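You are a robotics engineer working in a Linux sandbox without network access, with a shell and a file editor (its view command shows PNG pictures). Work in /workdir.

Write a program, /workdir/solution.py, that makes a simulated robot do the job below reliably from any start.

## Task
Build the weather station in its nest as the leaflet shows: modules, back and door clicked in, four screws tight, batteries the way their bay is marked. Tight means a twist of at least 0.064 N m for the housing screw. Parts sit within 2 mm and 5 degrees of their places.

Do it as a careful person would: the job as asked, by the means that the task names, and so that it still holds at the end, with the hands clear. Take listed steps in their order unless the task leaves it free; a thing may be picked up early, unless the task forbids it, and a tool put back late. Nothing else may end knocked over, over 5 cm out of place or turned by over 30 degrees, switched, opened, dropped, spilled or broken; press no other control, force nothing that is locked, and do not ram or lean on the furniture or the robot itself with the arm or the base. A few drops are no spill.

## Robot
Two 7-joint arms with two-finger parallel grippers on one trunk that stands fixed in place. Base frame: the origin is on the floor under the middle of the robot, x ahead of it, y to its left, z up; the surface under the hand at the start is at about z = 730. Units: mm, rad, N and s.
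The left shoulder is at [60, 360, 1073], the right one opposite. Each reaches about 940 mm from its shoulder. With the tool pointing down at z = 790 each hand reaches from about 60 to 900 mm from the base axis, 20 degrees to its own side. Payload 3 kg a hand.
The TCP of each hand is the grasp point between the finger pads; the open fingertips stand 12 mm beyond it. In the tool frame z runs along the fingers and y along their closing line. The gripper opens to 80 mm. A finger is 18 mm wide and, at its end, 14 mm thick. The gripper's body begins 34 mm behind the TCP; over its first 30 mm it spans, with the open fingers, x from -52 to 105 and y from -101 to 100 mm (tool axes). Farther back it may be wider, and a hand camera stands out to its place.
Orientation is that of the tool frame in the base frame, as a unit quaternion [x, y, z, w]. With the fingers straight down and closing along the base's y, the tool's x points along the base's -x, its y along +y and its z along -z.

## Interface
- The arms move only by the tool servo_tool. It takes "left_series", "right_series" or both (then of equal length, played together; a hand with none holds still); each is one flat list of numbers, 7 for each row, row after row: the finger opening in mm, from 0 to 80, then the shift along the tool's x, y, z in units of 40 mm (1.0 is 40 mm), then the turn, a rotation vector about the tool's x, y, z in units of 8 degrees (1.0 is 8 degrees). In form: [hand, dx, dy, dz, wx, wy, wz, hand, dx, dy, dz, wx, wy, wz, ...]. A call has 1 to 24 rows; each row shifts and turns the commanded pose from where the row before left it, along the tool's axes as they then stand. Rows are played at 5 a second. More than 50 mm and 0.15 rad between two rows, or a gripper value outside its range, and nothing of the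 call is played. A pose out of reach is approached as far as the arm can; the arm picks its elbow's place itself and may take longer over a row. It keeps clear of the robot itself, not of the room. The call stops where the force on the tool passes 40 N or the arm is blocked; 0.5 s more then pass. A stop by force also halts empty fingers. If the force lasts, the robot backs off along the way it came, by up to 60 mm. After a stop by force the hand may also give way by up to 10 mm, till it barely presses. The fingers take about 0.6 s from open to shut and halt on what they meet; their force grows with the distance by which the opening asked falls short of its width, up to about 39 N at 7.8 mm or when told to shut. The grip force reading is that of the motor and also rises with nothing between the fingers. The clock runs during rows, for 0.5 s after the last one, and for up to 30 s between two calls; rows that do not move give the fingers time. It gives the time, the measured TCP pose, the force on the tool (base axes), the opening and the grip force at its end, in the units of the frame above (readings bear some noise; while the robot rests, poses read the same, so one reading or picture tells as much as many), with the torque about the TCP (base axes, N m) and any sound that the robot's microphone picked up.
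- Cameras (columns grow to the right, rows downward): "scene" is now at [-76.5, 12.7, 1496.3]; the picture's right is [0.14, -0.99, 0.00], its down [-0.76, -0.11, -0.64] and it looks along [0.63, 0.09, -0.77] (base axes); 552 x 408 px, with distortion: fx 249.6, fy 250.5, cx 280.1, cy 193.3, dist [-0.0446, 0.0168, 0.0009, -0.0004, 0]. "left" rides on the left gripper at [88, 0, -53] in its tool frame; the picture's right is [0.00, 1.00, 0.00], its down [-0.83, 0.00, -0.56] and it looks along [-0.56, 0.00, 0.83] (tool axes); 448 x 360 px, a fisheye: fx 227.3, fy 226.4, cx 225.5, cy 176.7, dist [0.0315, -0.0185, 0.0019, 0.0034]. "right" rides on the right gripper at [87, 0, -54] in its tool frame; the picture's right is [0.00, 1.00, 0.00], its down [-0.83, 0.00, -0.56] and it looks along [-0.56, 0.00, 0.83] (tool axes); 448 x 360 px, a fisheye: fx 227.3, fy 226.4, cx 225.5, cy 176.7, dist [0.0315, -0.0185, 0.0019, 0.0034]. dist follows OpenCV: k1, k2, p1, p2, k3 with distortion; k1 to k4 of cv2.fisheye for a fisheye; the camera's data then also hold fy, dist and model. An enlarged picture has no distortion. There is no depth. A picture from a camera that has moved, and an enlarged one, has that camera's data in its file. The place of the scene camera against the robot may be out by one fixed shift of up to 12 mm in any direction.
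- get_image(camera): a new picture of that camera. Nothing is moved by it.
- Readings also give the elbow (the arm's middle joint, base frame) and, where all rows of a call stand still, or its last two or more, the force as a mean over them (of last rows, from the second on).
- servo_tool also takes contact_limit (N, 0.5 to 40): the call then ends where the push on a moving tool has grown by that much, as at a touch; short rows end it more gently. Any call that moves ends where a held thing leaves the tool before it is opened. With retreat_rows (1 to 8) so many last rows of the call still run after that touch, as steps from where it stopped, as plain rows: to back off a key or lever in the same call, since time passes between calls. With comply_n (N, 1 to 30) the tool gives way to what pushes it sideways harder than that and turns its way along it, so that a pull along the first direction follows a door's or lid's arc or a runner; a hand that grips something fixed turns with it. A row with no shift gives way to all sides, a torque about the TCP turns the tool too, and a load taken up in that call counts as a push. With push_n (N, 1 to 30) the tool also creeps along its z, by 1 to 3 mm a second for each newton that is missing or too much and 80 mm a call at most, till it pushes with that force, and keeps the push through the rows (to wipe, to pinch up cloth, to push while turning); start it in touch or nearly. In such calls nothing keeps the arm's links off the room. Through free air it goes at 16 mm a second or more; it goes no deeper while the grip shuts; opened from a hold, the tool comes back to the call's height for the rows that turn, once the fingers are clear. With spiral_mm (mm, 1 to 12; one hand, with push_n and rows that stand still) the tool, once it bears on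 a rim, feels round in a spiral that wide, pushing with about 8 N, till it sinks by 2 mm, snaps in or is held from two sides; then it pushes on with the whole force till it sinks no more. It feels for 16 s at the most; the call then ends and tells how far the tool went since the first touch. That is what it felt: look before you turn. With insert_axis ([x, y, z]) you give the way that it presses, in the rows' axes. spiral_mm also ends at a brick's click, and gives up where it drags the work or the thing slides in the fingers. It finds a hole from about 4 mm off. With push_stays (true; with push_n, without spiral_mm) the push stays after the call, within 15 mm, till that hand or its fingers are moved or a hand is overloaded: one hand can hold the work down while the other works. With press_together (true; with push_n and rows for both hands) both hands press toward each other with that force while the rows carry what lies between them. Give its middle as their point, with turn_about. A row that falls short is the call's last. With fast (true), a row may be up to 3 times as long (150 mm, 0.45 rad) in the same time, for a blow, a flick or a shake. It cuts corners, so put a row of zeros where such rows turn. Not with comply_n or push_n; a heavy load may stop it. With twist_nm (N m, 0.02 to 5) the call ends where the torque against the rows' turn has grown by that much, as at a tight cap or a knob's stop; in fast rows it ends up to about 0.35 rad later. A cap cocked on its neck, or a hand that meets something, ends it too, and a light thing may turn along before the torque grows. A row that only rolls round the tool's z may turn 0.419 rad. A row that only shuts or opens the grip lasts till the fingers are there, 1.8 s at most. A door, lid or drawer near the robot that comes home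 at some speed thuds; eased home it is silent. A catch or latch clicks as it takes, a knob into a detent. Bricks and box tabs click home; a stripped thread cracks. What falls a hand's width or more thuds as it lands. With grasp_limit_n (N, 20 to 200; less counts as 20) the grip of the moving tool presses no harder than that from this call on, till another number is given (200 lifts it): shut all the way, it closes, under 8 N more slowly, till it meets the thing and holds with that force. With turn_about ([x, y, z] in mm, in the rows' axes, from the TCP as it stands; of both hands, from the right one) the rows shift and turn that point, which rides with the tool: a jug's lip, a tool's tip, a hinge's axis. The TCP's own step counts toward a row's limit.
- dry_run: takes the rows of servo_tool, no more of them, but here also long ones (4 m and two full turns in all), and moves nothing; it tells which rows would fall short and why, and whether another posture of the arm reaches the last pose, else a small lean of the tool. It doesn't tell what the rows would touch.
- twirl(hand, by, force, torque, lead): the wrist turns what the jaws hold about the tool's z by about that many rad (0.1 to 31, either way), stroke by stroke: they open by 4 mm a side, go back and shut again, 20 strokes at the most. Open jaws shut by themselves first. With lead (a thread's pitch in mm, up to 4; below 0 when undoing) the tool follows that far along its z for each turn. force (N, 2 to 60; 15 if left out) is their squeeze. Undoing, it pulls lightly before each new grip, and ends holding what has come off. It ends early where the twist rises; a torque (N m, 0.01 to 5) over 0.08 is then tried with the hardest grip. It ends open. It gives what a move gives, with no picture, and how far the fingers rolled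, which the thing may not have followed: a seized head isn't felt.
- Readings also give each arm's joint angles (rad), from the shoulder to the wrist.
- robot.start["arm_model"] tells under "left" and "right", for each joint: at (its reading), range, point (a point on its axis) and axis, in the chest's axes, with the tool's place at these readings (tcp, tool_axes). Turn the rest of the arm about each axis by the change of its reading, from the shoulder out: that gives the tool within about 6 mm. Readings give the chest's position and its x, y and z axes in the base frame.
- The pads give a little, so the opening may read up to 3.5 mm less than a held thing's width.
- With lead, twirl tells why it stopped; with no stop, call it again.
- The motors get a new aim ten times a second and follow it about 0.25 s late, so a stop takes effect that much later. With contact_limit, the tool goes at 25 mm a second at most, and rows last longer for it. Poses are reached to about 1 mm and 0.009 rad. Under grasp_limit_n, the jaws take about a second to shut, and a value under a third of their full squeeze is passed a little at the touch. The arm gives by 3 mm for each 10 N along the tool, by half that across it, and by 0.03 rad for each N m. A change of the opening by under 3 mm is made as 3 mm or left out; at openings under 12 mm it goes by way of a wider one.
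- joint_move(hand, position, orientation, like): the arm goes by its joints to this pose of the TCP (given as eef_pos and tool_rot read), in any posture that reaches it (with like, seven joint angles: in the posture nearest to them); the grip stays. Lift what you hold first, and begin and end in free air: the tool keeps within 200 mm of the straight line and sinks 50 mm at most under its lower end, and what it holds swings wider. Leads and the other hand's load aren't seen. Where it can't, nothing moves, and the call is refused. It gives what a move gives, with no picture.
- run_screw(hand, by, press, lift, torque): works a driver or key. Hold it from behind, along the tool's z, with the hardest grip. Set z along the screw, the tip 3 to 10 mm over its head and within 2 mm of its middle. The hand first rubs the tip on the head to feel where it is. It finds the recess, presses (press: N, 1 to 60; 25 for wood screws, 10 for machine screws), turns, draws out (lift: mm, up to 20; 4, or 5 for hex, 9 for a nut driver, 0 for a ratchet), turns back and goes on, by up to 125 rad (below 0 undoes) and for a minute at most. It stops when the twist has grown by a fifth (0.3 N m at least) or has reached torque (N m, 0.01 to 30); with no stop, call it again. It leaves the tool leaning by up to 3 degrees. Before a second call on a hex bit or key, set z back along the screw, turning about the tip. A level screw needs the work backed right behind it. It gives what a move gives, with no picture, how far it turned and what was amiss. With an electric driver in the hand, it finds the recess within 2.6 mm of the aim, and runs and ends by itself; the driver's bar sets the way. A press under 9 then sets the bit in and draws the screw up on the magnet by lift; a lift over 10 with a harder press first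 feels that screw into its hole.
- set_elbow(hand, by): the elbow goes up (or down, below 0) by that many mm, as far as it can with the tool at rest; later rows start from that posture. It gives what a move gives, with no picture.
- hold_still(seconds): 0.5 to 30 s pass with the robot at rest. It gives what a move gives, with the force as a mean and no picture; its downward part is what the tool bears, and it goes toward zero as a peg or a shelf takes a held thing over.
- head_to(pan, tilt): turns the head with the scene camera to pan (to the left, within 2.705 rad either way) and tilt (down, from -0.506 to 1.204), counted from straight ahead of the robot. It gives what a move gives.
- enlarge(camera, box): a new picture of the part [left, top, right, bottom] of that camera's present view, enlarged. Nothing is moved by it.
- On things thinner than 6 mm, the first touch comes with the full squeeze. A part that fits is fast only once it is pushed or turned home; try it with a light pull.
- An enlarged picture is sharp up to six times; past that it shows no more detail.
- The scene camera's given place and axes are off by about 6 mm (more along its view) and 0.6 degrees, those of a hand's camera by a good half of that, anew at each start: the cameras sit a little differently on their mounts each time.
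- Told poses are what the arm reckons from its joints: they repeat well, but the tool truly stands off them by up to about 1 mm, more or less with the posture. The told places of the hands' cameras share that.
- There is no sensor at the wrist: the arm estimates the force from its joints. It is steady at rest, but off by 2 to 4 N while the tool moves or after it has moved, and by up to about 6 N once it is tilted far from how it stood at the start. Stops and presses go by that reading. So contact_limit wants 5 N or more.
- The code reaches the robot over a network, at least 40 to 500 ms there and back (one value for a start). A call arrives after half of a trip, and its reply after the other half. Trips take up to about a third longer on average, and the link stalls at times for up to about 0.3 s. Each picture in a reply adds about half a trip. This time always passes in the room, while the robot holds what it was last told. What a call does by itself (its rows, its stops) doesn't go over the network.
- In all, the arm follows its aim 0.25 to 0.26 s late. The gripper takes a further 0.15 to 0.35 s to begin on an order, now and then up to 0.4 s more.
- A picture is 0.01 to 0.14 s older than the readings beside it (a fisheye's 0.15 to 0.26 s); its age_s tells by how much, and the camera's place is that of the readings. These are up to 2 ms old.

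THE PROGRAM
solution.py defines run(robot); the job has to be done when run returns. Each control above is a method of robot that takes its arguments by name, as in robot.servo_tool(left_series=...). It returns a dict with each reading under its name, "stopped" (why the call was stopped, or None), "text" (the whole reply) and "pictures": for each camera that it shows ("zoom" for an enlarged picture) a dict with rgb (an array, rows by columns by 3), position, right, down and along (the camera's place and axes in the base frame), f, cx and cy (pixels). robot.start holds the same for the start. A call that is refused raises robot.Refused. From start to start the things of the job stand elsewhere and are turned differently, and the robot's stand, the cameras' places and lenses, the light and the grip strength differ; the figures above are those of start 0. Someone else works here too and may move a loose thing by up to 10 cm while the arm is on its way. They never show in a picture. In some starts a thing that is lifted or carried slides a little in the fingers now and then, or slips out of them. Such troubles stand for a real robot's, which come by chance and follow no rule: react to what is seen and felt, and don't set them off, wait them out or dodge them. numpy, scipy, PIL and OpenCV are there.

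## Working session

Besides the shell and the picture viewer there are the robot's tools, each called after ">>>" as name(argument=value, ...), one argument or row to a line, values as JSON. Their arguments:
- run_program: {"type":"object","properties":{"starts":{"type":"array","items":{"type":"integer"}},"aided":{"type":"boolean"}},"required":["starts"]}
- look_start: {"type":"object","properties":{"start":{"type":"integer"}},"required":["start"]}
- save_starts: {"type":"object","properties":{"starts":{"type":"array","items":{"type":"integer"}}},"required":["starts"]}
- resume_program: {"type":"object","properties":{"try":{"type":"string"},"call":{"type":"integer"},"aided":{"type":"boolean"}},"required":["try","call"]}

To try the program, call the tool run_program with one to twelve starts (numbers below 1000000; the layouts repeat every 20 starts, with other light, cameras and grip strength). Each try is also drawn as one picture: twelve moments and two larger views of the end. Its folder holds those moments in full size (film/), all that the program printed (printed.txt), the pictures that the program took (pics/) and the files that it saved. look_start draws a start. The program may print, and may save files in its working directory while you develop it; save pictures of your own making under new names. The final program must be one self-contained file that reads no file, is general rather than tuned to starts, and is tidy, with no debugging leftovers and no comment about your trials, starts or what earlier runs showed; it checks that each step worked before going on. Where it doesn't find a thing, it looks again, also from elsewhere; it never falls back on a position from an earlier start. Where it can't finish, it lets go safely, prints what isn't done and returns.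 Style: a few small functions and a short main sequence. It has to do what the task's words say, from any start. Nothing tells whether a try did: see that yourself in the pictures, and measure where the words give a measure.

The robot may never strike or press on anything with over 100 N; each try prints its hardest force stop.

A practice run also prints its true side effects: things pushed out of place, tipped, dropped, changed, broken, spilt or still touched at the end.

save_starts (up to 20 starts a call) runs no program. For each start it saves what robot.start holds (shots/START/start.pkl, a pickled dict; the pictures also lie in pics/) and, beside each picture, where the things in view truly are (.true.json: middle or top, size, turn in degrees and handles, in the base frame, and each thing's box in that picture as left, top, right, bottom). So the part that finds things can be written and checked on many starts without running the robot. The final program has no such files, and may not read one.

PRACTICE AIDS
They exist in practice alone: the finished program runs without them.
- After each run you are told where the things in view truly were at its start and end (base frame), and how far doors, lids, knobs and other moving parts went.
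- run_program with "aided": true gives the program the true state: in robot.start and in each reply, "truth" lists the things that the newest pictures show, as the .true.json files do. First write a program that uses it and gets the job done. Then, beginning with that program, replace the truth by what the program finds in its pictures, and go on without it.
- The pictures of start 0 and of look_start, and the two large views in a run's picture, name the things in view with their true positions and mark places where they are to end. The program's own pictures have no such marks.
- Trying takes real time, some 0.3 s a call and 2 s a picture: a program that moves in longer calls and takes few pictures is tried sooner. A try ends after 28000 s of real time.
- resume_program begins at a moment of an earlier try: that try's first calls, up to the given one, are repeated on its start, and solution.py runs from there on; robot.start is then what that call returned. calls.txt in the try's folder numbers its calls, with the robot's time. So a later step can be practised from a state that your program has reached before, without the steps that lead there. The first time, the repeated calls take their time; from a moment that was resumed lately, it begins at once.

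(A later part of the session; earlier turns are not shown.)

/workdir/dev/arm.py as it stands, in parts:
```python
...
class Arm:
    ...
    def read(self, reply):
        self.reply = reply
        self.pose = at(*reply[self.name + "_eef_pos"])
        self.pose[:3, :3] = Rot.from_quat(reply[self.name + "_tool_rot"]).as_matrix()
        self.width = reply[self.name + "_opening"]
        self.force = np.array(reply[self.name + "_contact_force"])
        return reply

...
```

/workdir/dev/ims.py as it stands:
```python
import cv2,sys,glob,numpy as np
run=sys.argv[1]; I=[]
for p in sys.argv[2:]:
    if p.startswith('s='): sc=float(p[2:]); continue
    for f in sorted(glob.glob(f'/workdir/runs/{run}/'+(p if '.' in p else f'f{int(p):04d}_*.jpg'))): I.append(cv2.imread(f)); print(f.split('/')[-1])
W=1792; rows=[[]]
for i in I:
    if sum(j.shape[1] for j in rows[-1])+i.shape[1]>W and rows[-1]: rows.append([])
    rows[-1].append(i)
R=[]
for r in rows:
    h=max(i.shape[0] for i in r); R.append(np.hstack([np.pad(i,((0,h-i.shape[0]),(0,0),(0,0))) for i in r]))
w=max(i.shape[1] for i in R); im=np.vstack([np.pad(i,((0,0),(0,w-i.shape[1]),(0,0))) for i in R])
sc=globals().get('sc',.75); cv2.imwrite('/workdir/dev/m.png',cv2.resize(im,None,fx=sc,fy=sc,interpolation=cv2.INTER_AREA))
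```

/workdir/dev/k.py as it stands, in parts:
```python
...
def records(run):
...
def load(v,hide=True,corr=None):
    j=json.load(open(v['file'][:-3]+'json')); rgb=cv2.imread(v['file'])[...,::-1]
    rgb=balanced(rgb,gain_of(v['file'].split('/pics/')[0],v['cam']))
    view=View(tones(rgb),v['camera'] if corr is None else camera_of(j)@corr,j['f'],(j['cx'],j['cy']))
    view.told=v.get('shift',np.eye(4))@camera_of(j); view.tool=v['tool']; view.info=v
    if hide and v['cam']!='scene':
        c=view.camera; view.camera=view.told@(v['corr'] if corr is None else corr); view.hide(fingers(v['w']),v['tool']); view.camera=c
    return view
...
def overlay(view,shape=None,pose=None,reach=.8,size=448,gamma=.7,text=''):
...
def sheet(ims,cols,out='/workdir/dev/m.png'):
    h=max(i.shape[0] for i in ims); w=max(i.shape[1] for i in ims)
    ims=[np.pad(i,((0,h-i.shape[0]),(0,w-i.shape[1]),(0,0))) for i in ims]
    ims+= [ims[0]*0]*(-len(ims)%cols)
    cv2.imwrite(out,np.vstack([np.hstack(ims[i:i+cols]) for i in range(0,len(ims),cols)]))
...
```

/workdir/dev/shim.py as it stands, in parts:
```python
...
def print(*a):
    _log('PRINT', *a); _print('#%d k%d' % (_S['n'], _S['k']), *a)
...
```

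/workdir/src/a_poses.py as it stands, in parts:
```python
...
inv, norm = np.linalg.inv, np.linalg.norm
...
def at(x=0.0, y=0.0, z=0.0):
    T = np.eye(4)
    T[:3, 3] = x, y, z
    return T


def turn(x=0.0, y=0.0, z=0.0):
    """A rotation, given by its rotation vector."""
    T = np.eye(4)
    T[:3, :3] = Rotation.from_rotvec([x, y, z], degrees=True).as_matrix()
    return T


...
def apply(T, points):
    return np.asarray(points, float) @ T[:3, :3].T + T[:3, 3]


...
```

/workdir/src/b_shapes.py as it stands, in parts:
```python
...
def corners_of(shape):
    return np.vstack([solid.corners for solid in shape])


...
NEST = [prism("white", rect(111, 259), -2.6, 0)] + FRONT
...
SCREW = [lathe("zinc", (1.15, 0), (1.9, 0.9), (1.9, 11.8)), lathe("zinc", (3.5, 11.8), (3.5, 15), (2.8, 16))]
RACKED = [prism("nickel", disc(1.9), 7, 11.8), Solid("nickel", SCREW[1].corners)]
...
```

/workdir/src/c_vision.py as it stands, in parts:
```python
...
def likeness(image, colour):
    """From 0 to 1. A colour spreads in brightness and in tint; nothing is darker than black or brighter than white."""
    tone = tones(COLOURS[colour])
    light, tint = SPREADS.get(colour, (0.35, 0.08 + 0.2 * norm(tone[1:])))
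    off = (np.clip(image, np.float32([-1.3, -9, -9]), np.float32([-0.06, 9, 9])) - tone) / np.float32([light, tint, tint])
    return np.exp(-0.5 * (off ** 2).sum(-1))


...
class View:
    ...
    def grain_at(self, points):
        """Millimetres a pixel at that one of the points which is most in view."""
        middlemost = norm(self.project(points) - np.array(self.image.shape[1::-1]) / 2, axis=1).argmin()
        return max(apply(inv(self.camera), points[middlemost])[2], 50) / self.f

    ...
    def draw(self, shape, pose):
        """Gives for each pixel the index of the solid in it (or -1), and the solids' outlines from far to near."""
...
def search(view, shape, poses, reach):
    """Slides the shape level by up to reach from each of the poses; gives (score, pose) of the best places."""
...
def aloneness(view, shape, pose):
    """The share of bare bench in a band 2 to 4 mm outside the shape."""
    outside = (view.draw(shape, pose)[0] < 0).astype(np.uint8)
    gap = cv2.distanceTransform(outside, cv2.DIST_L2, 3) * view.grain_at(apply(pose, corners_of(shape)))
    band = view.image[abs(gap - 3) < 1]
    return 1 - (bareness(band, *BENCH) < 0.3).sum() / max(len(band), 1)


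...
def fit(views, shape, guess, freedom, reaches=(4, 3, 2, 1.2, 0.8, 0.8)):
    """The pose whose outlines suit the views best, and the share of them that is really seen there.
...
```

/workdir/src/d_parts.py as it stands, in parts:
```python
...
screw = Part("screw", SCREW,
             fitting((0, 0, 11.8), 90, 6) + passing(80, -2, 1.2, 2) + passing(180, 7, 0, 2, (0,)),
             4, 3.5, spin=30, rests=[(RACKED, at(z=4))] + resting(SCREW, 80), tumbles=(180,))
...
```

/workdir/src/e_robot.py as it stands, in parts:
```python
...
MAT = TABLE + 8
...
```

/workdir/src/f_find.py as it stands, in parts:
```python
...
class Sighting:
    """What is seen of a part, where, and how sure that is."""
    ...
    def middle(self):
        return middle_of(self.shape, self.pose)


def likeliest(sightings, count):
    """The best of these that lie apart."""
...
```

```bash
cd /workdir && python3 dev/ims.py 053_start210 621 635 639 650 680 703 783 789 s=0.8; python3 - <<'EOF'
import re,glob,collections,numpy as np
D=collections.defaultdict(list); Z=[]
for f in sorted(glob.glob('/workdir/runs/05[123]_*/log.txt')):
    role=''
    for l in open(f):
        m=re.search(r'gripped \w+ .* (fit|pass|shift) w',l)
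        if m:
            role=m[1]
            if 'screw pass' in l: Z.append(z)
        m=re.search(r'lower \w+ left .* \[ *([-\d.]+) +([-\d.]+) +([-\d.]+) *\] lean',l)
        if m: z=float(m[3])
        m=re.search(r'fit (check_load|take|offset_from_seat|locate) (\w+) q([\d.]+)',l)
        if m: D[m[1],m[2],role if m[1]=='check_load' else ''].append(float(m[3]))
for k in sorted(D): print(k,len(D[k]),np.percentile(D[k],[0,10,50,90]).round(2))
print(sorted(Z))
EOF
```

```text
f0621_identify_SCREW.jpg
f0635_identify_SCREW.jpg
f0639_identify_SCREW.jpg
f0650_identify_SCREW.jpg
f0680_identify_SCREW.jpg
f0703_identify_SCREW.jpg
f0783_identify_RACKED.jpg
f0789_identify_SCREW.jpg
('check_load', 'BACK', 'fit') 30 [0.85 0.89 0.93 0.95]
('check_load', 'BACKLIGHT', 'fit') 24 [0.76 0.79 0.87 0.91]
('check_load', 'BATTERY', 'fit') 14 [0.59 0.62 0.94 0.95]
('check_load', 'BATTERY', 'shift') 2 [0.18 0.23 0.42 0.61]
('check_load', 'BOARD', 'fit') 24 [0.79 0.84 0.88 0.92]
('check_load', 'DRIVER', 'fit') 203 [0.15 0.36 0.54 0.64]
('check_load', 'DRIVER', 'pass') 20 [0.68 0.78 0.82 0.87]
('check_load', 'GLASS', 'fit') 25 [0.82 0.85 0.9  0.96]
('check_load', 'KEYS', 'fit') 27 [0.63 0.65 0.71 0.75]
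('check_load', 'PRESSURE', 'fit') 16 [0.82 0.89 0.92 0.95]
('check_load', 'PRESSURE', 'pass') 3 [0.99 0.99 0.99 1.  ]
('check_load', 'PRESSURE', 'shift') 3 [0.68 0.73 0.95 0.99]
('check_load', 'RADIO', 'fit') 24 [0.17 0.83 0.94 0.98]
('check_load', 'RADIO', 'shift') 3 [0.76 0.77 0.79 0.89]
('check_load', 'SCREW', 'fit') 82 [0.09 0.31 0.5  0.75]
('check_load', 'SCREW', 'pass') 34 [0. 0. 0. 0.]
('check_load', 'SCREW', 'shift') 12 [0.17 0.23 0.44 0.91]
('check_load', 'SPEAKER', 'fit') 32 [0.85 0.9  0.92 0.95]
('locate', 'BACK', '') 258 [0.56 0.66 0.82 0.91]
('locate', 'BOARD', '') 59 [0.59 0.64 0.71 0.86]
('locate', 'FRONT', '') 119 [0.15 0.16 0.79 0.83]
('offset_from_seat', 'BACK', '') 11 [0.83 0.84 0.86 0.88]
('offset_from_seat', 'BACKLIGHT', '') 6 [0.96 0.96 0.98 1.  ]
('offset_from_seat', 'BATTERY', '') 1 [0.63 0.63 0.63 0.63]
('offset_from_seat', 'BOARD', '') 6 [0.83 0.83 0.85 0.88]
('offset_from_seat', 'GLASS', '') 6 [0.6  0.63 0.7  0.79]
('offset_from_seat', 'KEYS', '') 6 [0.54 0.61 0.71 0.77]
('offset_from_seat', 'PRESSURE', '') 5 [0.66 0.67 0.72 0.76]
('offset_from_seat', 'RADIO', '') 6 [0.61 0.63 0.66 0.72]
('offset_from_seat', 'SCREW_HEAD', '') 15 [0.45 0.45 0.54 0.68]
('offset_from_seat', 'SPEAKER', '') 6 [0.75 0.76 0.78 0.8 ]
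('take', 'BACK', '') 15 [0.87 0.88 0.9  0.93]
('take', 'BACKLIGHT', '') 12 [0.95 0.97 1.   1.  ]
('take', 'BATTERY', '') 7 [0.45 0.55 0.85 0.86]
('take', 'BOARD', '') 12 [0.86 0.86 0.88 0.91]
('take', 'DRIVER', '') 22 [0.47 0.54 0.64 0.73]
('take', 'GLASS', '') 20 [0.81 0.83 0.88 0.91]
('take', 'KEYS', '') 15 [0.   0.89 0.91 0.92]
('take', 'PRESSURE', '') 25 [0.74 0.9  0.96 1.  ]
('take', 'RACKED', '') 13 [0.49 0.51 0.75 0.84]
('take', 'RADIO', '') 19 [0.82 0.91 0.98 0.99]
('take', 'SCREW', '') 88 [0.27 0.36 0.5  0.65]
('take', 'SPEAKER', '') 12 [0.82 0.84 0.85 0.89]
[749.9, 750.0, 750.1, 750.1, 750.1, 750.2, 750.2, 750.2, 750.3, 750.3, 750.3, 750.4, 750.4, 750.4, 750.4, 750.4, 750.4, 750.4, 750.4, 750.5, 750.5, 750.5, 750.5, 750.5, 750.5, 750.6, 750.6, 750.7, 750.8, 750.8, 752.2, 752.3, 758.2, 759.6, 759.6]
```

View /workdir/dev/m.png

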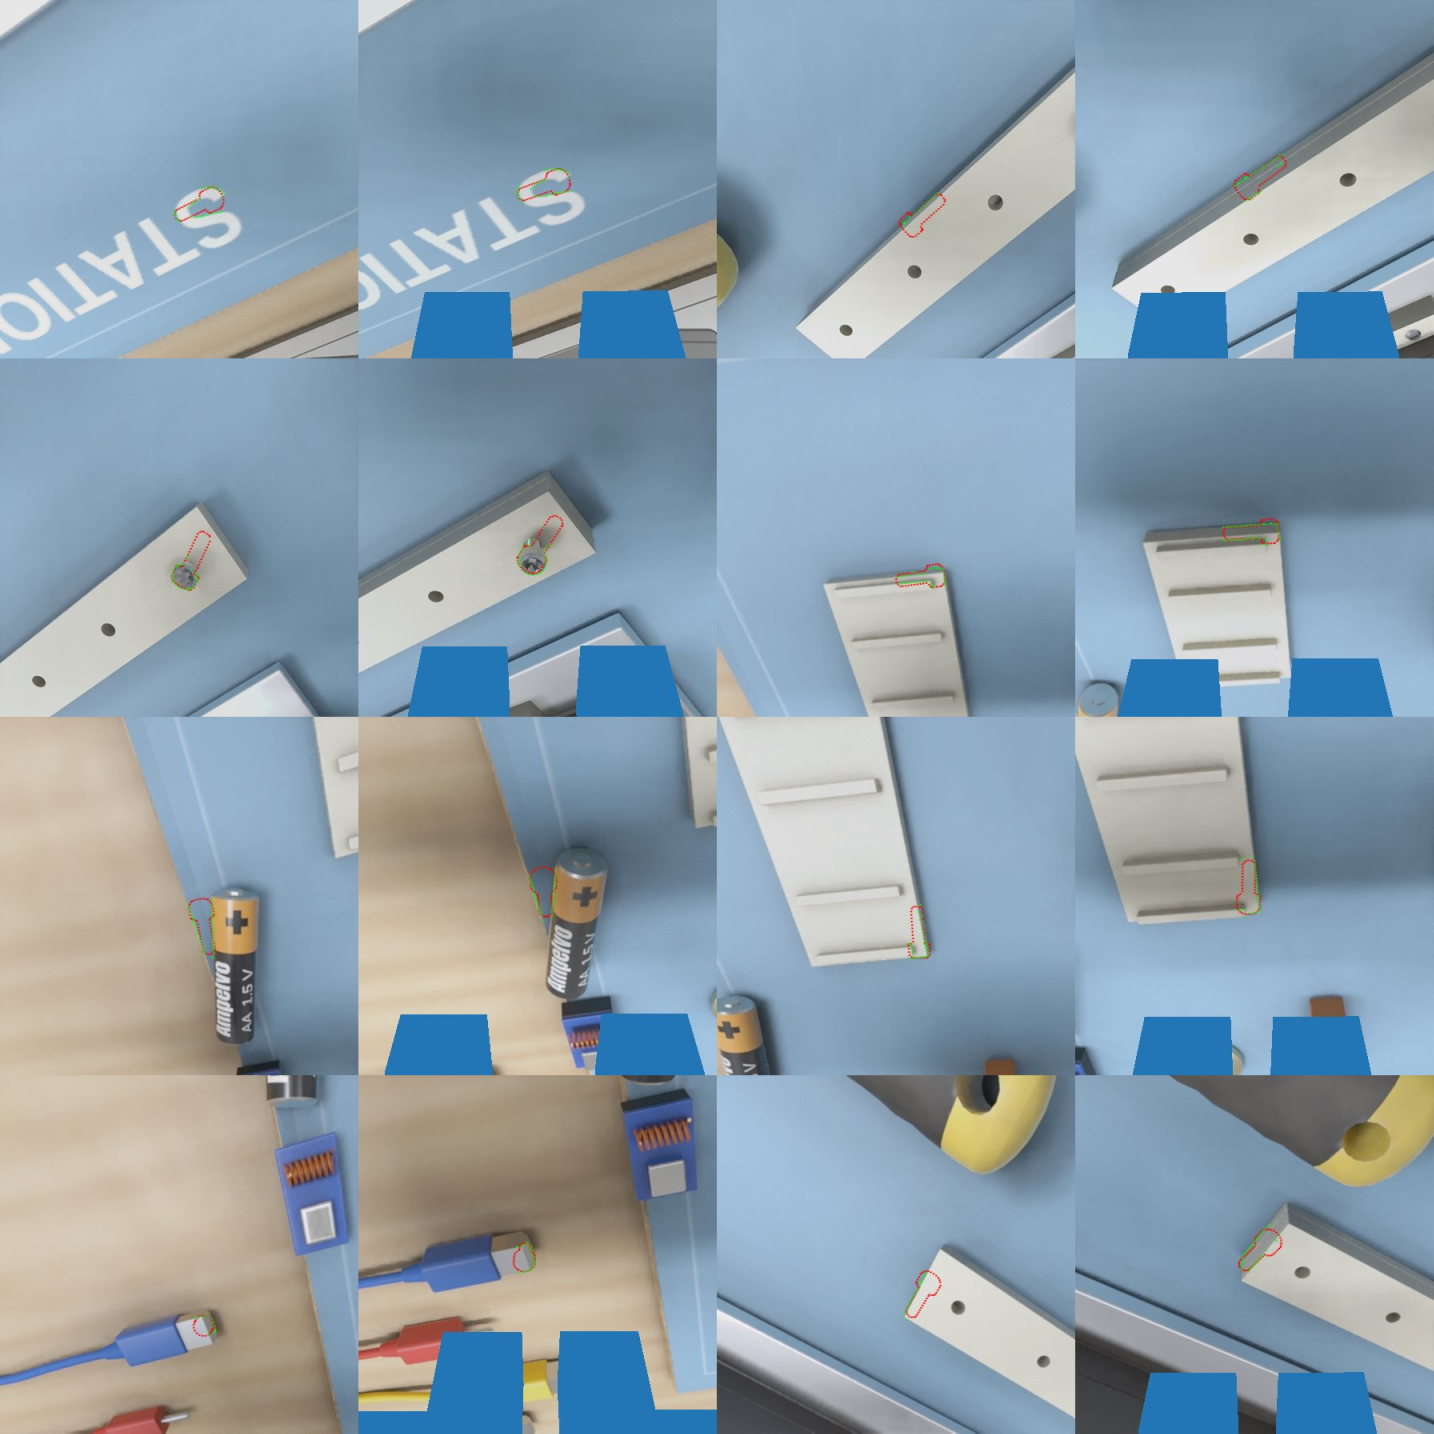

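```bash
cd /workdir/dev && cat > u5.py <<'EOF'
exec(open('/workdir/dev/k.py').read())
from multiprocessing import Pool
def feats(view,shape,pose):
    outside = (view.draw(shape, pose)[0] < 0).astype(np.uint8)
    gap = cv2.distanceTransform(outside, cv2.DIST_L2, 3) * view.grain_at(apply(pose, corners_of(shape)))
    F={}
    band=view.image[abs(gap-2.5)<1]; inner=view.image[outside==0]
    band=band[np.isfinite(band[:,0])]; inner=inner[np.isfinite(inner[:,0])]
    if len(band)<5 or len(inner)<3: return dict(u=0,u2=0,s=0,s2=0,tex=0,metal=0)
    med=np.median(band,0)
    d=lambda a,w: norm((a-med)/[w,.06,.06],axis=1)
    F['u']=(d(band,.25)<1).mean(); F['u2']=(d(band,.15)<1).mean(); F['s']=(d(inner,.25)>1).mean(); F['s2']=(d(inner,.15)>1).mean()
    F['tex']=inner[:,0].std(); F['metal']=(likeness(inner,'zinc')>.3).mean()
    return F
def station_of(run):
    l=[l for l in open(f'/workdir/runs/{run}/log.txt') if ' MOUNT ' in l][0]; return np.array(eval(l.split(' state ')[1])[0])
def one(run):
    out=[]; st=station_of(run); seen=set()
    for r in records(run):
        if not all(v['file'] for v in r['views']): continue
        T=[t for t in r['truth'] if 'housing screw' in t['name'] and 'rest' not in t['name'] and t['centre'][2]<760]
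        def label(S,pose,tol):
            m=apply(pose,(0,0,8)); 
            for k,t in enumerate(T):
                if norm((t['centre']-m)[:2])<tol and (t['tilt']<20)==(S is RACKED): return k
            return -2 if any(norm((t['centre']-m)[:2])<14 for t in T) else -1
        if r['who']=='identify' and r['name'] in('SCREW','RACKED'):
            S=globals()[r['name']]; V=[load(v) for v in r['views']]
            p,q=fit(V,S,r['guess'],np.array([5,5,.1,.3,.3,8]))
            Fs=[feats(v,S,p) for v in V]
            out.append(dict(kind='close',run=run,n=r['n'],name=r['name'],q=q,q0=r['result'][1],lab=label(S,p,4),**{k:np.mean([f[k] for f in Fs]) for k in Fs[0]}))
        if r['who']=='matches' and r['name']=='SCREW':
            cam=r['views'][0]['cam']; spots=np.atleast_2d(r['guess']); key=(cam,tuple(spots[0].round(-1)),len(T))
            if key in seen: continue
            seen.add(key)
            view=load(r['views'][0]); view.image[view.draw(NEST, st)[0] == 0] = np.nan
            reach=115 if cam=='scene' else 42
            C=likeliest([Sighting(S,pose,sc) for S,rest in screw.rests for p in spots for sc,pose in search(view,S,[at(*p[:2],MAT)@turn(z=y)@rest for y in range(0,360,10 if S is SCREW else 360)],reach)],30)
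            inview=[k for k,t in enumerate(T) if (abs(t['centre'][:2]-spots[:,:2]).max(1)<reach).any()]
            for i,c in enumerate(C):
                q=fit([view],c.shape,c.pose,np.array([3,3,3,4,4,6]),(3,2,1.2,.8))[1]
                out.append(dict(kind='head' if cam=='scene' else 'wide',run=run,n=r['n'],i=i,name='RACKED' if c.shape is RACKED else 'SCREW',sc=c.score,q=q,al=aloneness(view,c.shape,c.pose),lab=label(c.shape,c.pose,9 if cam=='scene' else 5),inview=inview,tilts=[t['tilt'] for t in T],xy=c.middle[:2],**feats(view,c.shape,c.pose)))
    return out
if __name__=='__main__':
    runs=[os.path.basename(p) for p in sorted(glob.glob('/workdir/runs/05[23]_*'))]
    O=sum(Pool(2).map(one,runs,1),[]); pickle.dump(O,open('u5.pkl','wb')); print(len(O))
EOF
time python3 u5.py
```

```text
multiprocessing.pool.RemoteTraceback: 
"""
Traceback (most recent call last):
  File "/workdir/dev/u5.py", line 18, in one
    out=[]; st=station_of(run); seen=set()
               ~~~~~~~~~~^^^^^
  File "/workdir/dev/u5.py", line 16, in station_of
    l=[l for l in open(f'/workdir/runs/{run}/log.txt') if ' MOUNT ' in l][0]; return np.array(eval(l.split(' state ')[1])[0])
      ~~~~~~~~~~~~~~~~~~~~~~~~~~~~~~~~~~~~~~~~~~~~~~~~~~~~~~~~~~~~~~~~~~~^^^
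IndexError: list index out of range
"""

The above exception was the direct cause of the following exception:

Traceback (most recent call last):
  File "/workdir/dev/u5.py", line 46, in <module>
    O=sum(Pool(2).map(one,runs,1),[]); pickle.dump(O,open('u5.pkl','wb')); print(len(O))
          ~~~~~~~~~~~^^^^^^^^^^^^
IndexError: list index out of range

real	3m9.629s
user	5m38.768s
sys	0m10.771s
```

```bash
cd /workdir/dev && sed -i "s#sorted(glob.glob('/workdir/runs/05\[23\]_\*'))\]#sorted(glob.glob('/workdir/runs/05[23]_*')) if ' MOUNT ' in open(p+'/log.txt').read()]#" u5.py && time python3 u5.py && cat > u6.py <<'EOF'
import pickle,numpy as np,collections
np.set_printoptions(precision=2,suppress=True,linewidth=200)
O=pickle.load(open('u5.pkl','rb'))
for kind in('close','wide','head'):
  for name in('SCREW','RACKED'):
    for lab,sel in(('true',lambda l:l>=0),('near',lambda l:l==-2),('false',lambda l:l==-1)):
        X=[o for o in O if o['kind']==kind and o['name']==name and sel(o['lab'])]
        if X: print(kind,name,lab,len(X),' '.join('%s%s'%(k,np.percentile([o[k] for o in X],[0,10,50] if lab=='true' else [50,90,100])) for k in ('sc','q','al','u','u2','s','s2') if k in X[0]))
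EOF
python3 u6.py
```

```text
9896
close SCREW true 81 q[0.34 0.39 0.56] u[0.83 0.86 0.97] u2[0.73 0.8  0.9 ] s[0.8  0.88 0.93] s2[0.89 0.95 0.97]
close SCREW near 7 q[0.21 0.39 0.41] u[0.85 0.89 0.93] u2[0.8  0.85 0.91] s[0.54 0.9  0.98] s2[0.6  0.93 1.  ]
close SCREW false 33 q[0.27 0.38 0.41] u[0.43 0.87 0.99] u2[0.35 0.87 0.96] s[0.69 0.99 1.  ] s2[0.71 1.   1.  ]
close RACKED true 12 q[0.59 0.63 0.73] u[0.77 0.8  0.85] u2[0.71 0.73 0.78] s[0.82 0.83 0.91] s2[0.91 0.92 0.97]
close RACKED false 2 q[0.16 0.17 0.18] u[0.76 0.86 0.89] u2[0.62 0.76 0.8 ] s[0.28 0.32 0.33] s2[0.34 0.37 0.37]
wide SCREW true 93 sc[0.29 0.39 0.48] q[0.2  0.3  0.45] al[0.89 0.98 1.  ] u[0.7  0.88 0.98] u2[0.66 0.77 0.9 ] s[0.72 0.85 0.92] s2[0.81 0.9  0.95]
wide SCREW near 63 sc[0.35 0.44 0.53] q[0.25 0.4  0.45] al[0.92 1.   1.  ] u[0.88 1.   1.  ] u2[0.85 0.99 1.  ] s[0.68 0.97 1.  ] s2[0.76 1.   1.  ]
wide SCREW false 1325 sc[0.3  0.39 0.56] q[0.25 0.35 0.55] al[0.86 0.95 0.98] u[0.13 0.76 1.  ] u2[0.06 0.7  1.  ] s[0.87 0.96 1.  ] s2[0.9 1.  1. ]
wide RACKED true 34 sc[0.29 0.3  0.47] q[0.15 0.2  0.3 ] al[0.82 0.9  0.99] u[0.85 0.87 1.  ] u2[0.67 0.78 0.88] s[0.48 0.66 0.79] s2[0.69 0.82 0.89]
wide RACKED near 25 sc[0.29 0.34 0.41] q[0.2  0.35 0.4 ] al[0.89 0.93 0.94] u[0.85 0.88 0.89] u2[0.81 0.86 0.88] s[0.86 0.95 0.97] s2[0.91 0.97 0.99]
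wide RACKED false 800 sc[0.29 0.37 0.54] q[0.15 0.25 0.4 ] al[0.49 0.82 1.  ] u[0.61 0.93 1.  ] u2[0.55 0.87 1.  ] s[0.4  0.93 1.  ] s2[0.58 0.98 1.  ]
head SCREW true 70 sc[0.24 0.47 0.51] q[0.35 0.52 0.67] al[0.91 0.94 1.  ] u[0.61 0.74 0.93] u2[0.58 0.67 0.88] s[0.54 0.9  0.94] s2[0.57 0.92 0.96]
head SCREW near 53 sc[0.39 0.45 0.51] q[0.48 0.64 0.74] al[0.72 0.97 0.98] u[0.15 0.71 0.75] u2[0.02 0.7  0.72] s[0.68 0.85 0.99] s2[0.93 1.   1.  ]
head SCREW false 3705 sc[0.26 0.39 0.54] q[0.33 0.5  0.74] al[0.75 0.97 1.  ] u[0.46 0.74 1.  ] u2[0.35 0.72 1.  ] s[0.86 0.98 1.  ] s2[0.89 1.   1.  ]
head RACKED true 35 sc[0.34 0.43 0.47] q[0.5  0.6  0.65] al[0.83 0.88 0.92] u[0.71 0.73 0.79] u2[0.65 0.66 0.71] s[0.7  0.81 0.87] s2[0.86 0.91 0.96]
head RACKED near 29 sc[0.26 0.31 0.4 ] q[0.4  0.55 0.65] al[0.9  0.95 0.95] u[0.82 0.88 0.88] u2[0.78 0.84 0.85] s[0.9  0.95 0.98] s2[0.93 0.97 0.99]
head RACKED false 3529 sc[0.28 0.39 0.59] q[0.2  0.35 0.65] al[0.54 0.9  1.  ] u[0.55 0.96 1.  ] u2[0.5  0.92 1.  ] s[0.51 0.96 1.  ] s2[0.71 0.99 1.  ]
real	3m11.765s
user	5m35.008s
sys	0m9.190s
```

```bash
cd /workdir/dev && cat > u7.py <<'EOF'
import pickle,numpy as np,collections
np.set_printoptions(precision=2,suppress=True,linewidth=200)
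O=pickle.load(open('u5.pkl','rb'))
FN=dict(old=lambda o:o['sc']*o['q']**.5*o['al'],us=lambda o:o['sc']*o['q']**.5*o['u']*o['s2'],u2s=lambda o:o['sc']*o['q']**.5*o['u']**2*o['s2'],u2s2=lambda o:o['sc']*o['q']**.5*(o['u']*o['s2'])**2,
        uu=lambda o:o['sc']*o['q']**.5*o['u2']*o['s2'],alus=lambda o:o['sc']*o['q']**.5*o['u']*o['s2']*o['al'],mn=lambda o:o['sc']*o['q']**.5*min(o['u2'],o['s2']))
for kind in('wide','head'):
    G=collections.defaultdict(list)
    for o in O:
        if o['kind']==kind: G[o['run'],o['n']].append(o)
    for n,f in FN.items():
        ranks=[];miss=0;tr=[];fa=[];idx=[]
        for g in G.values():
            F=[f(o) for o in g if o['lab']==-1]; fa.append(max(F,default=0))
            for k in g[0]['inview']:
                t=[f(o) for o in g if o['lab']==k]
                if not t: miss+=1; continue
                idx.append(min(o['i'] for o in g if o['lab']==k))
                ranks.append(sum(x>max(t) for x in [f(o) for o in g if o['lab']<0])); tr.append(max(t))
        print(kind,'%-5s'%n,'miss',miss,'of',len(ranks),'ranks',np.bincount(np.minimum(ranks,6)),'true',np.percentile(tr,[0,5,20,50]),'false',np.percentile(fa,[50,80,95,100]), 'idx',sorted(idx)[-6:])
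X=[o for o in O if o['kind']=='close']
for n,f in dict(q=lambda o:o['q'],qus=lambda o:o['q']*o['u']*o['s2'],qu2s=lambda o:o['q']*o['u2']*o['s2'],us=lambda o:o['u']*o['s2']).items():
    print(n,np.sort([f(o) for o in X if o['lab']>=0])[:6],np.sort([f(o) for o in X if o['lab']<0])[-8:])
print([(o['run'],o['n'],round(o['q'],2),round(o['u'],2),round(o['s2'],2),o['lab']) for o in X if o['lab']<0 and o['q']*o['u']*o['s2']>.17])
EOF
python3 u7.py
```

```text
wide old   miss 8 of 123 ranks [106   5   5   0   1   0   6] true [0.11 0.17 0.24 0.3 ] false [0.18 0.23 0.25 0.27] idx [13, 13, 16, 21, 22, 25]
wide us    miss 8 of 123 ranks [118   3   2] true [0.09 0.13 0.21 0.27] false [0.11 0.14 0.16 0.21] idx [13, 13, 16, 21, 22, 25]
wide u2s   miss 8 of 123 ranks [117   6] true [0.08 0.12 0.2  0.27] false [0.07 0.09 0.13 0.16] idx [13, 13, 16, 21, 22, 25]
wide u2s2  miss 8 of 123 ranks [117   6] true [0.06 0.1  0.17 0.24] false [0.06 0.08 0.12 0.15] idx [13, 13, 16, 21, 22, 25]
wide uu    miss 8 of 123 ranks [118   4   0   0   1] true [0.08 0.12 0.19 0.25] false [0.1  0.13 0.16 0.18] idx [13, 13, 16, 21, 22, 25]
wide alus  miss 8 of 123 ranks [116   7] true [0.08 0.13 0.2  0.27] false [0.09 0.11 0.13 0.17] idx [13, 13, 16, 21, 22, 25]
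wide mn    miss 8 of 123 ranks [117   5   0   0   1] true [0.1  0.13 0.21 0.26] false [0.11 0.13 0.17 0.19] idx [13, 13, 16, 21, 22, 25]
head old   miss 0 of 102 ranks [102] true [0.22 0.32 0.35 0.39] false [0.2  0.24 0.29 0.34] idx [3, 3, 3, 3, 4, 4]
head us    miss 0 of 102 ranks [102] true [0.19 0.25 0.28 0.32] false [0.13 0.16 0.19 0.21] idx [3, 3, 3, 3, 4, 4]
head u2s   miss 0 of 102 ranks [102] true [0.14 0.18 0.22 0.28] false [0.08 0.11 0.13 0.16] idx [3, 3, 3, 3, 4, 4]
head u2s2  miss 0 of 102 ranks [102] true [0.13 0.15 0.2  0.27] false [0.07 0.1  0.13 0.15] idx [3, 3, 3, 3, 4, 4]
head uu    miss 0 of 102 ranks [102] true [0.18 0.22 0.25 0.29] false [0.11 0.15 0.18 0.2 ] idx [3, 3, 3, 3, 4, 4]
head alus  miss 0 of 102 ranks [102] true [0.16 0.23 0.26 0.31] false [0.1  0.14 0.17 0.19] idx [3, 3, 3, 3, 4, 4]
head mn    miss 0 of 102 ranks [102] true [0.21 0.24 0.27 0.31] false [0.13 0.16 0.19 0.22] idx [3, 3, 3, 3, 4, 4]
q [0.34 0.34 0.34 0.38 0.38 0.38] [0.36 0.36 0.37 0.38 0.39 0.4  0.41 0.41]
qus [0.3  0.31 0.31 0.33 0.34 0.34] [0.15 0.16 0.17 0.17 0.2  0.22 0.23 0.31]
qu2s [0.25 0.27 0.28 0.3  0.3  0.31] [0.13 0.13 0.13 0.15 0.2  0.21 0.22 0.29]
us [0.73 0.74 0.75 0.78 0.79 0.8 ] [0.49 0.49 0.51 0.54 0.61 0.62 0.62 0.75]
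[('053_start209', 706, np.float64(0.37), np.float64(0.87), np.float64(0.71), -2), ('053_start209', 734, np.float64(0.41), np.float64(0.86), np.float64(0.88), -2), ('053_start210', 629, np.float64(0.32), np.float64(0.88), np.float64(0.69), -1), ('053_start210', 754, np.float64(0.35), np.float64(0.88), np.float64(0.71), -1)]
```

```bash
cd /workdir && awk '{n=substr($1,2)+0; if(n>=480&&n<=632)print}' runs/053_start210/log.txt | grep "matches\|POSTURE\|joint_move\|MOUNT" | cut -c1-180; grep -n "enlarge.*scene" runs/053_start210/calls.txt | awk '{print $1}' | tr '\n' ' ' | cut -c1-900; cat > dev/u8.py <<'EOF'
exec(open('/workdir/dev/k.py').read())
R=[r for r in records('053_start210') if r['who']=='matches' and 600<r['n']<620 and r['views'][0]['cam']=='scene']
sheet([overlay(load(r['views'][0]),text=str(r['n'])) for r in R[:4]],4)
EOF
python3 dev/u8.py
```

```text
#481 638s MOUNT 10 screw state [[[0.999999, 0.000929, 0.000986, 617.99165], [-0.000937, 0.999968, 0.007956, -74.751821], [-0.000979, -0.007956, 0.999968, 745.008237], [0.0, 0.0, 0.
#484 648s     joint_move right  [380.6, -521.0, 949.0] F [-1.5, 0.2, 0.8] T [-0.01, -0.16, 0.12] 
#485 648s      head matches 0.35[511. -17.] 0.20[524. -18.] 0.13[506. -15.] 0.12[505.  40.]
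#486 648s      head matches 0.26[681.  35.] 0.18[ 695. -189.] 0.16[ 646. -143.] 0.15[684.  -8.]
#487 648s      head matches 0.19[ 521. -400.] 0.18[ 542. -400.] 0.17[ 510. -400.] 0.14[ 493. -400.]
#488 648s      head matches 0.17[ 652. -207.] 0.16[ 664. -207.] 0.15[ 687. -197.] 0.14[ 623. -209.]
#489 648s      head matches 0.17[509.  51.] 0.14[546. 161.] 0.14[484. 244.] 0.14[480. 158.]
#490 648s      head matches 0.17[681.  32.] 0.13[615. 241.] 0.11[770. 248.] 0.11[626. 140.]
#491 648s      head matches 0.22[ 487. -433.] 0.19[ 546. -401.] 0.17[ 520. -401.] 0.15[ 493. -400.]
#492 648s      head matches 0.17[ 752. -538.] 0.16[ 736. -524.] 0.16[ 659. -524.] 0.16[ 772. -554.]
#493 648s      head matches 0.17[482. 250.] 0.13[584. 273.] 0.12[595. 335.] 0.12[619. 335.]
#496 662s   hand matches 0.25[518. -17.] 0.24[517.  50.] 0.16[508.  64.] 0.16[507.  54.]
#604 795s MOUNT 11 screw state [[[0.999998, 0.001915, 0.000158, 617.945118], [-0.001917, 0.999975, 0.006792, -74.887415], [-0.000145, -0.006792, 0.999977, 745.338171], [0.0, 0.0, 0
#607 800s      head matches 0.24[681.  19.] 0.17[ 694. -190.] 0.17[681.  34.] 0.15[684. -31.]
#608 800s      head matches 0.20[ 543. -400.] 0.18[ 520. -400.] 0.17[ 601. -208.] 0.17[ 509. -400.]
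#609 800s      head matches 0.20[ 665. -208.] 0.18[ 649. -208.] 0.13[ 688. -197.] 0.12[ 687. -393.]
#610 800s      head matches 0.20[509.  51.] 0.15[546. 161.] 0.14[480. 158.] 0.14[484. 244.]
#611 800s      head matches 0.19[681.  32.] 0.13[615. 241.] 0.11[626. 141.] 0.11[632.  40.]
#612 800s      head matches 0.19[ 487. -433.] 0.18[ 546. -401.] 0.15[ 511. -400.] 0.15[ 521. -400.]
#613 800s      head matches 0.18[ 736. -524.] 0.17[ 772. -554.] 0.16[ 751. -537.] 0.16[ 659. -524.]
#614 800s      head matches 0.18[481. 250.] 0.12[514. 335.] 0.12[584. 272.] 0.11[619. 335.]
#617 815s   hand matches 0.16[733. -21.] 0.15[774. -23.] 0.14[734. -20.] 0.13[774.  -0.]
#631 830s   hand matches 0.20[506.  -5.] 0.17[521.  52.] 0.13[507.  57.] 0.13[515.  56.]
```

View /workdir/dev/m.png

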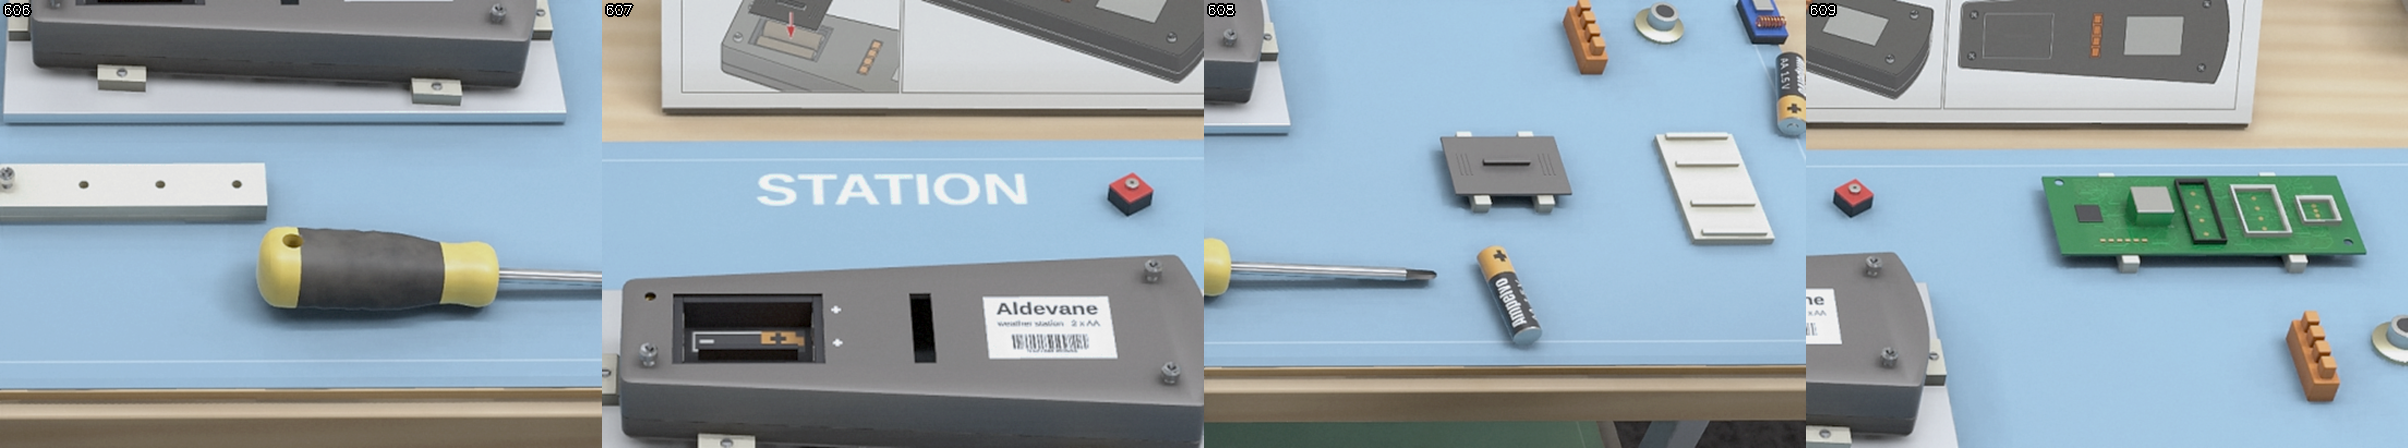

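```bash
cd /workdir && cat > dev/u8.py <<'EOF'
exec(open('/workdir/dev/k.py').read())
I=[]
for run in ('053_start209','053_start203','053_start207'):
    R=[r for r in records(run) if r['who']=='check_load' and r['name']=='SCREW' and r['result'][1]>0 and r['result'][0][2,2]<-.9 and r['views'][0]['file']]
    for r in R[:8]: I.append(overlay(load(r['views'][0]),SCREW,r['result'][0],size=300,text='%s %d q%.2f'%(run[-3:],r['n'],r['result'][1])))
sheet(I[:24],6)
EOF
python3 dev/u8.py
```

```text
(no output)
```

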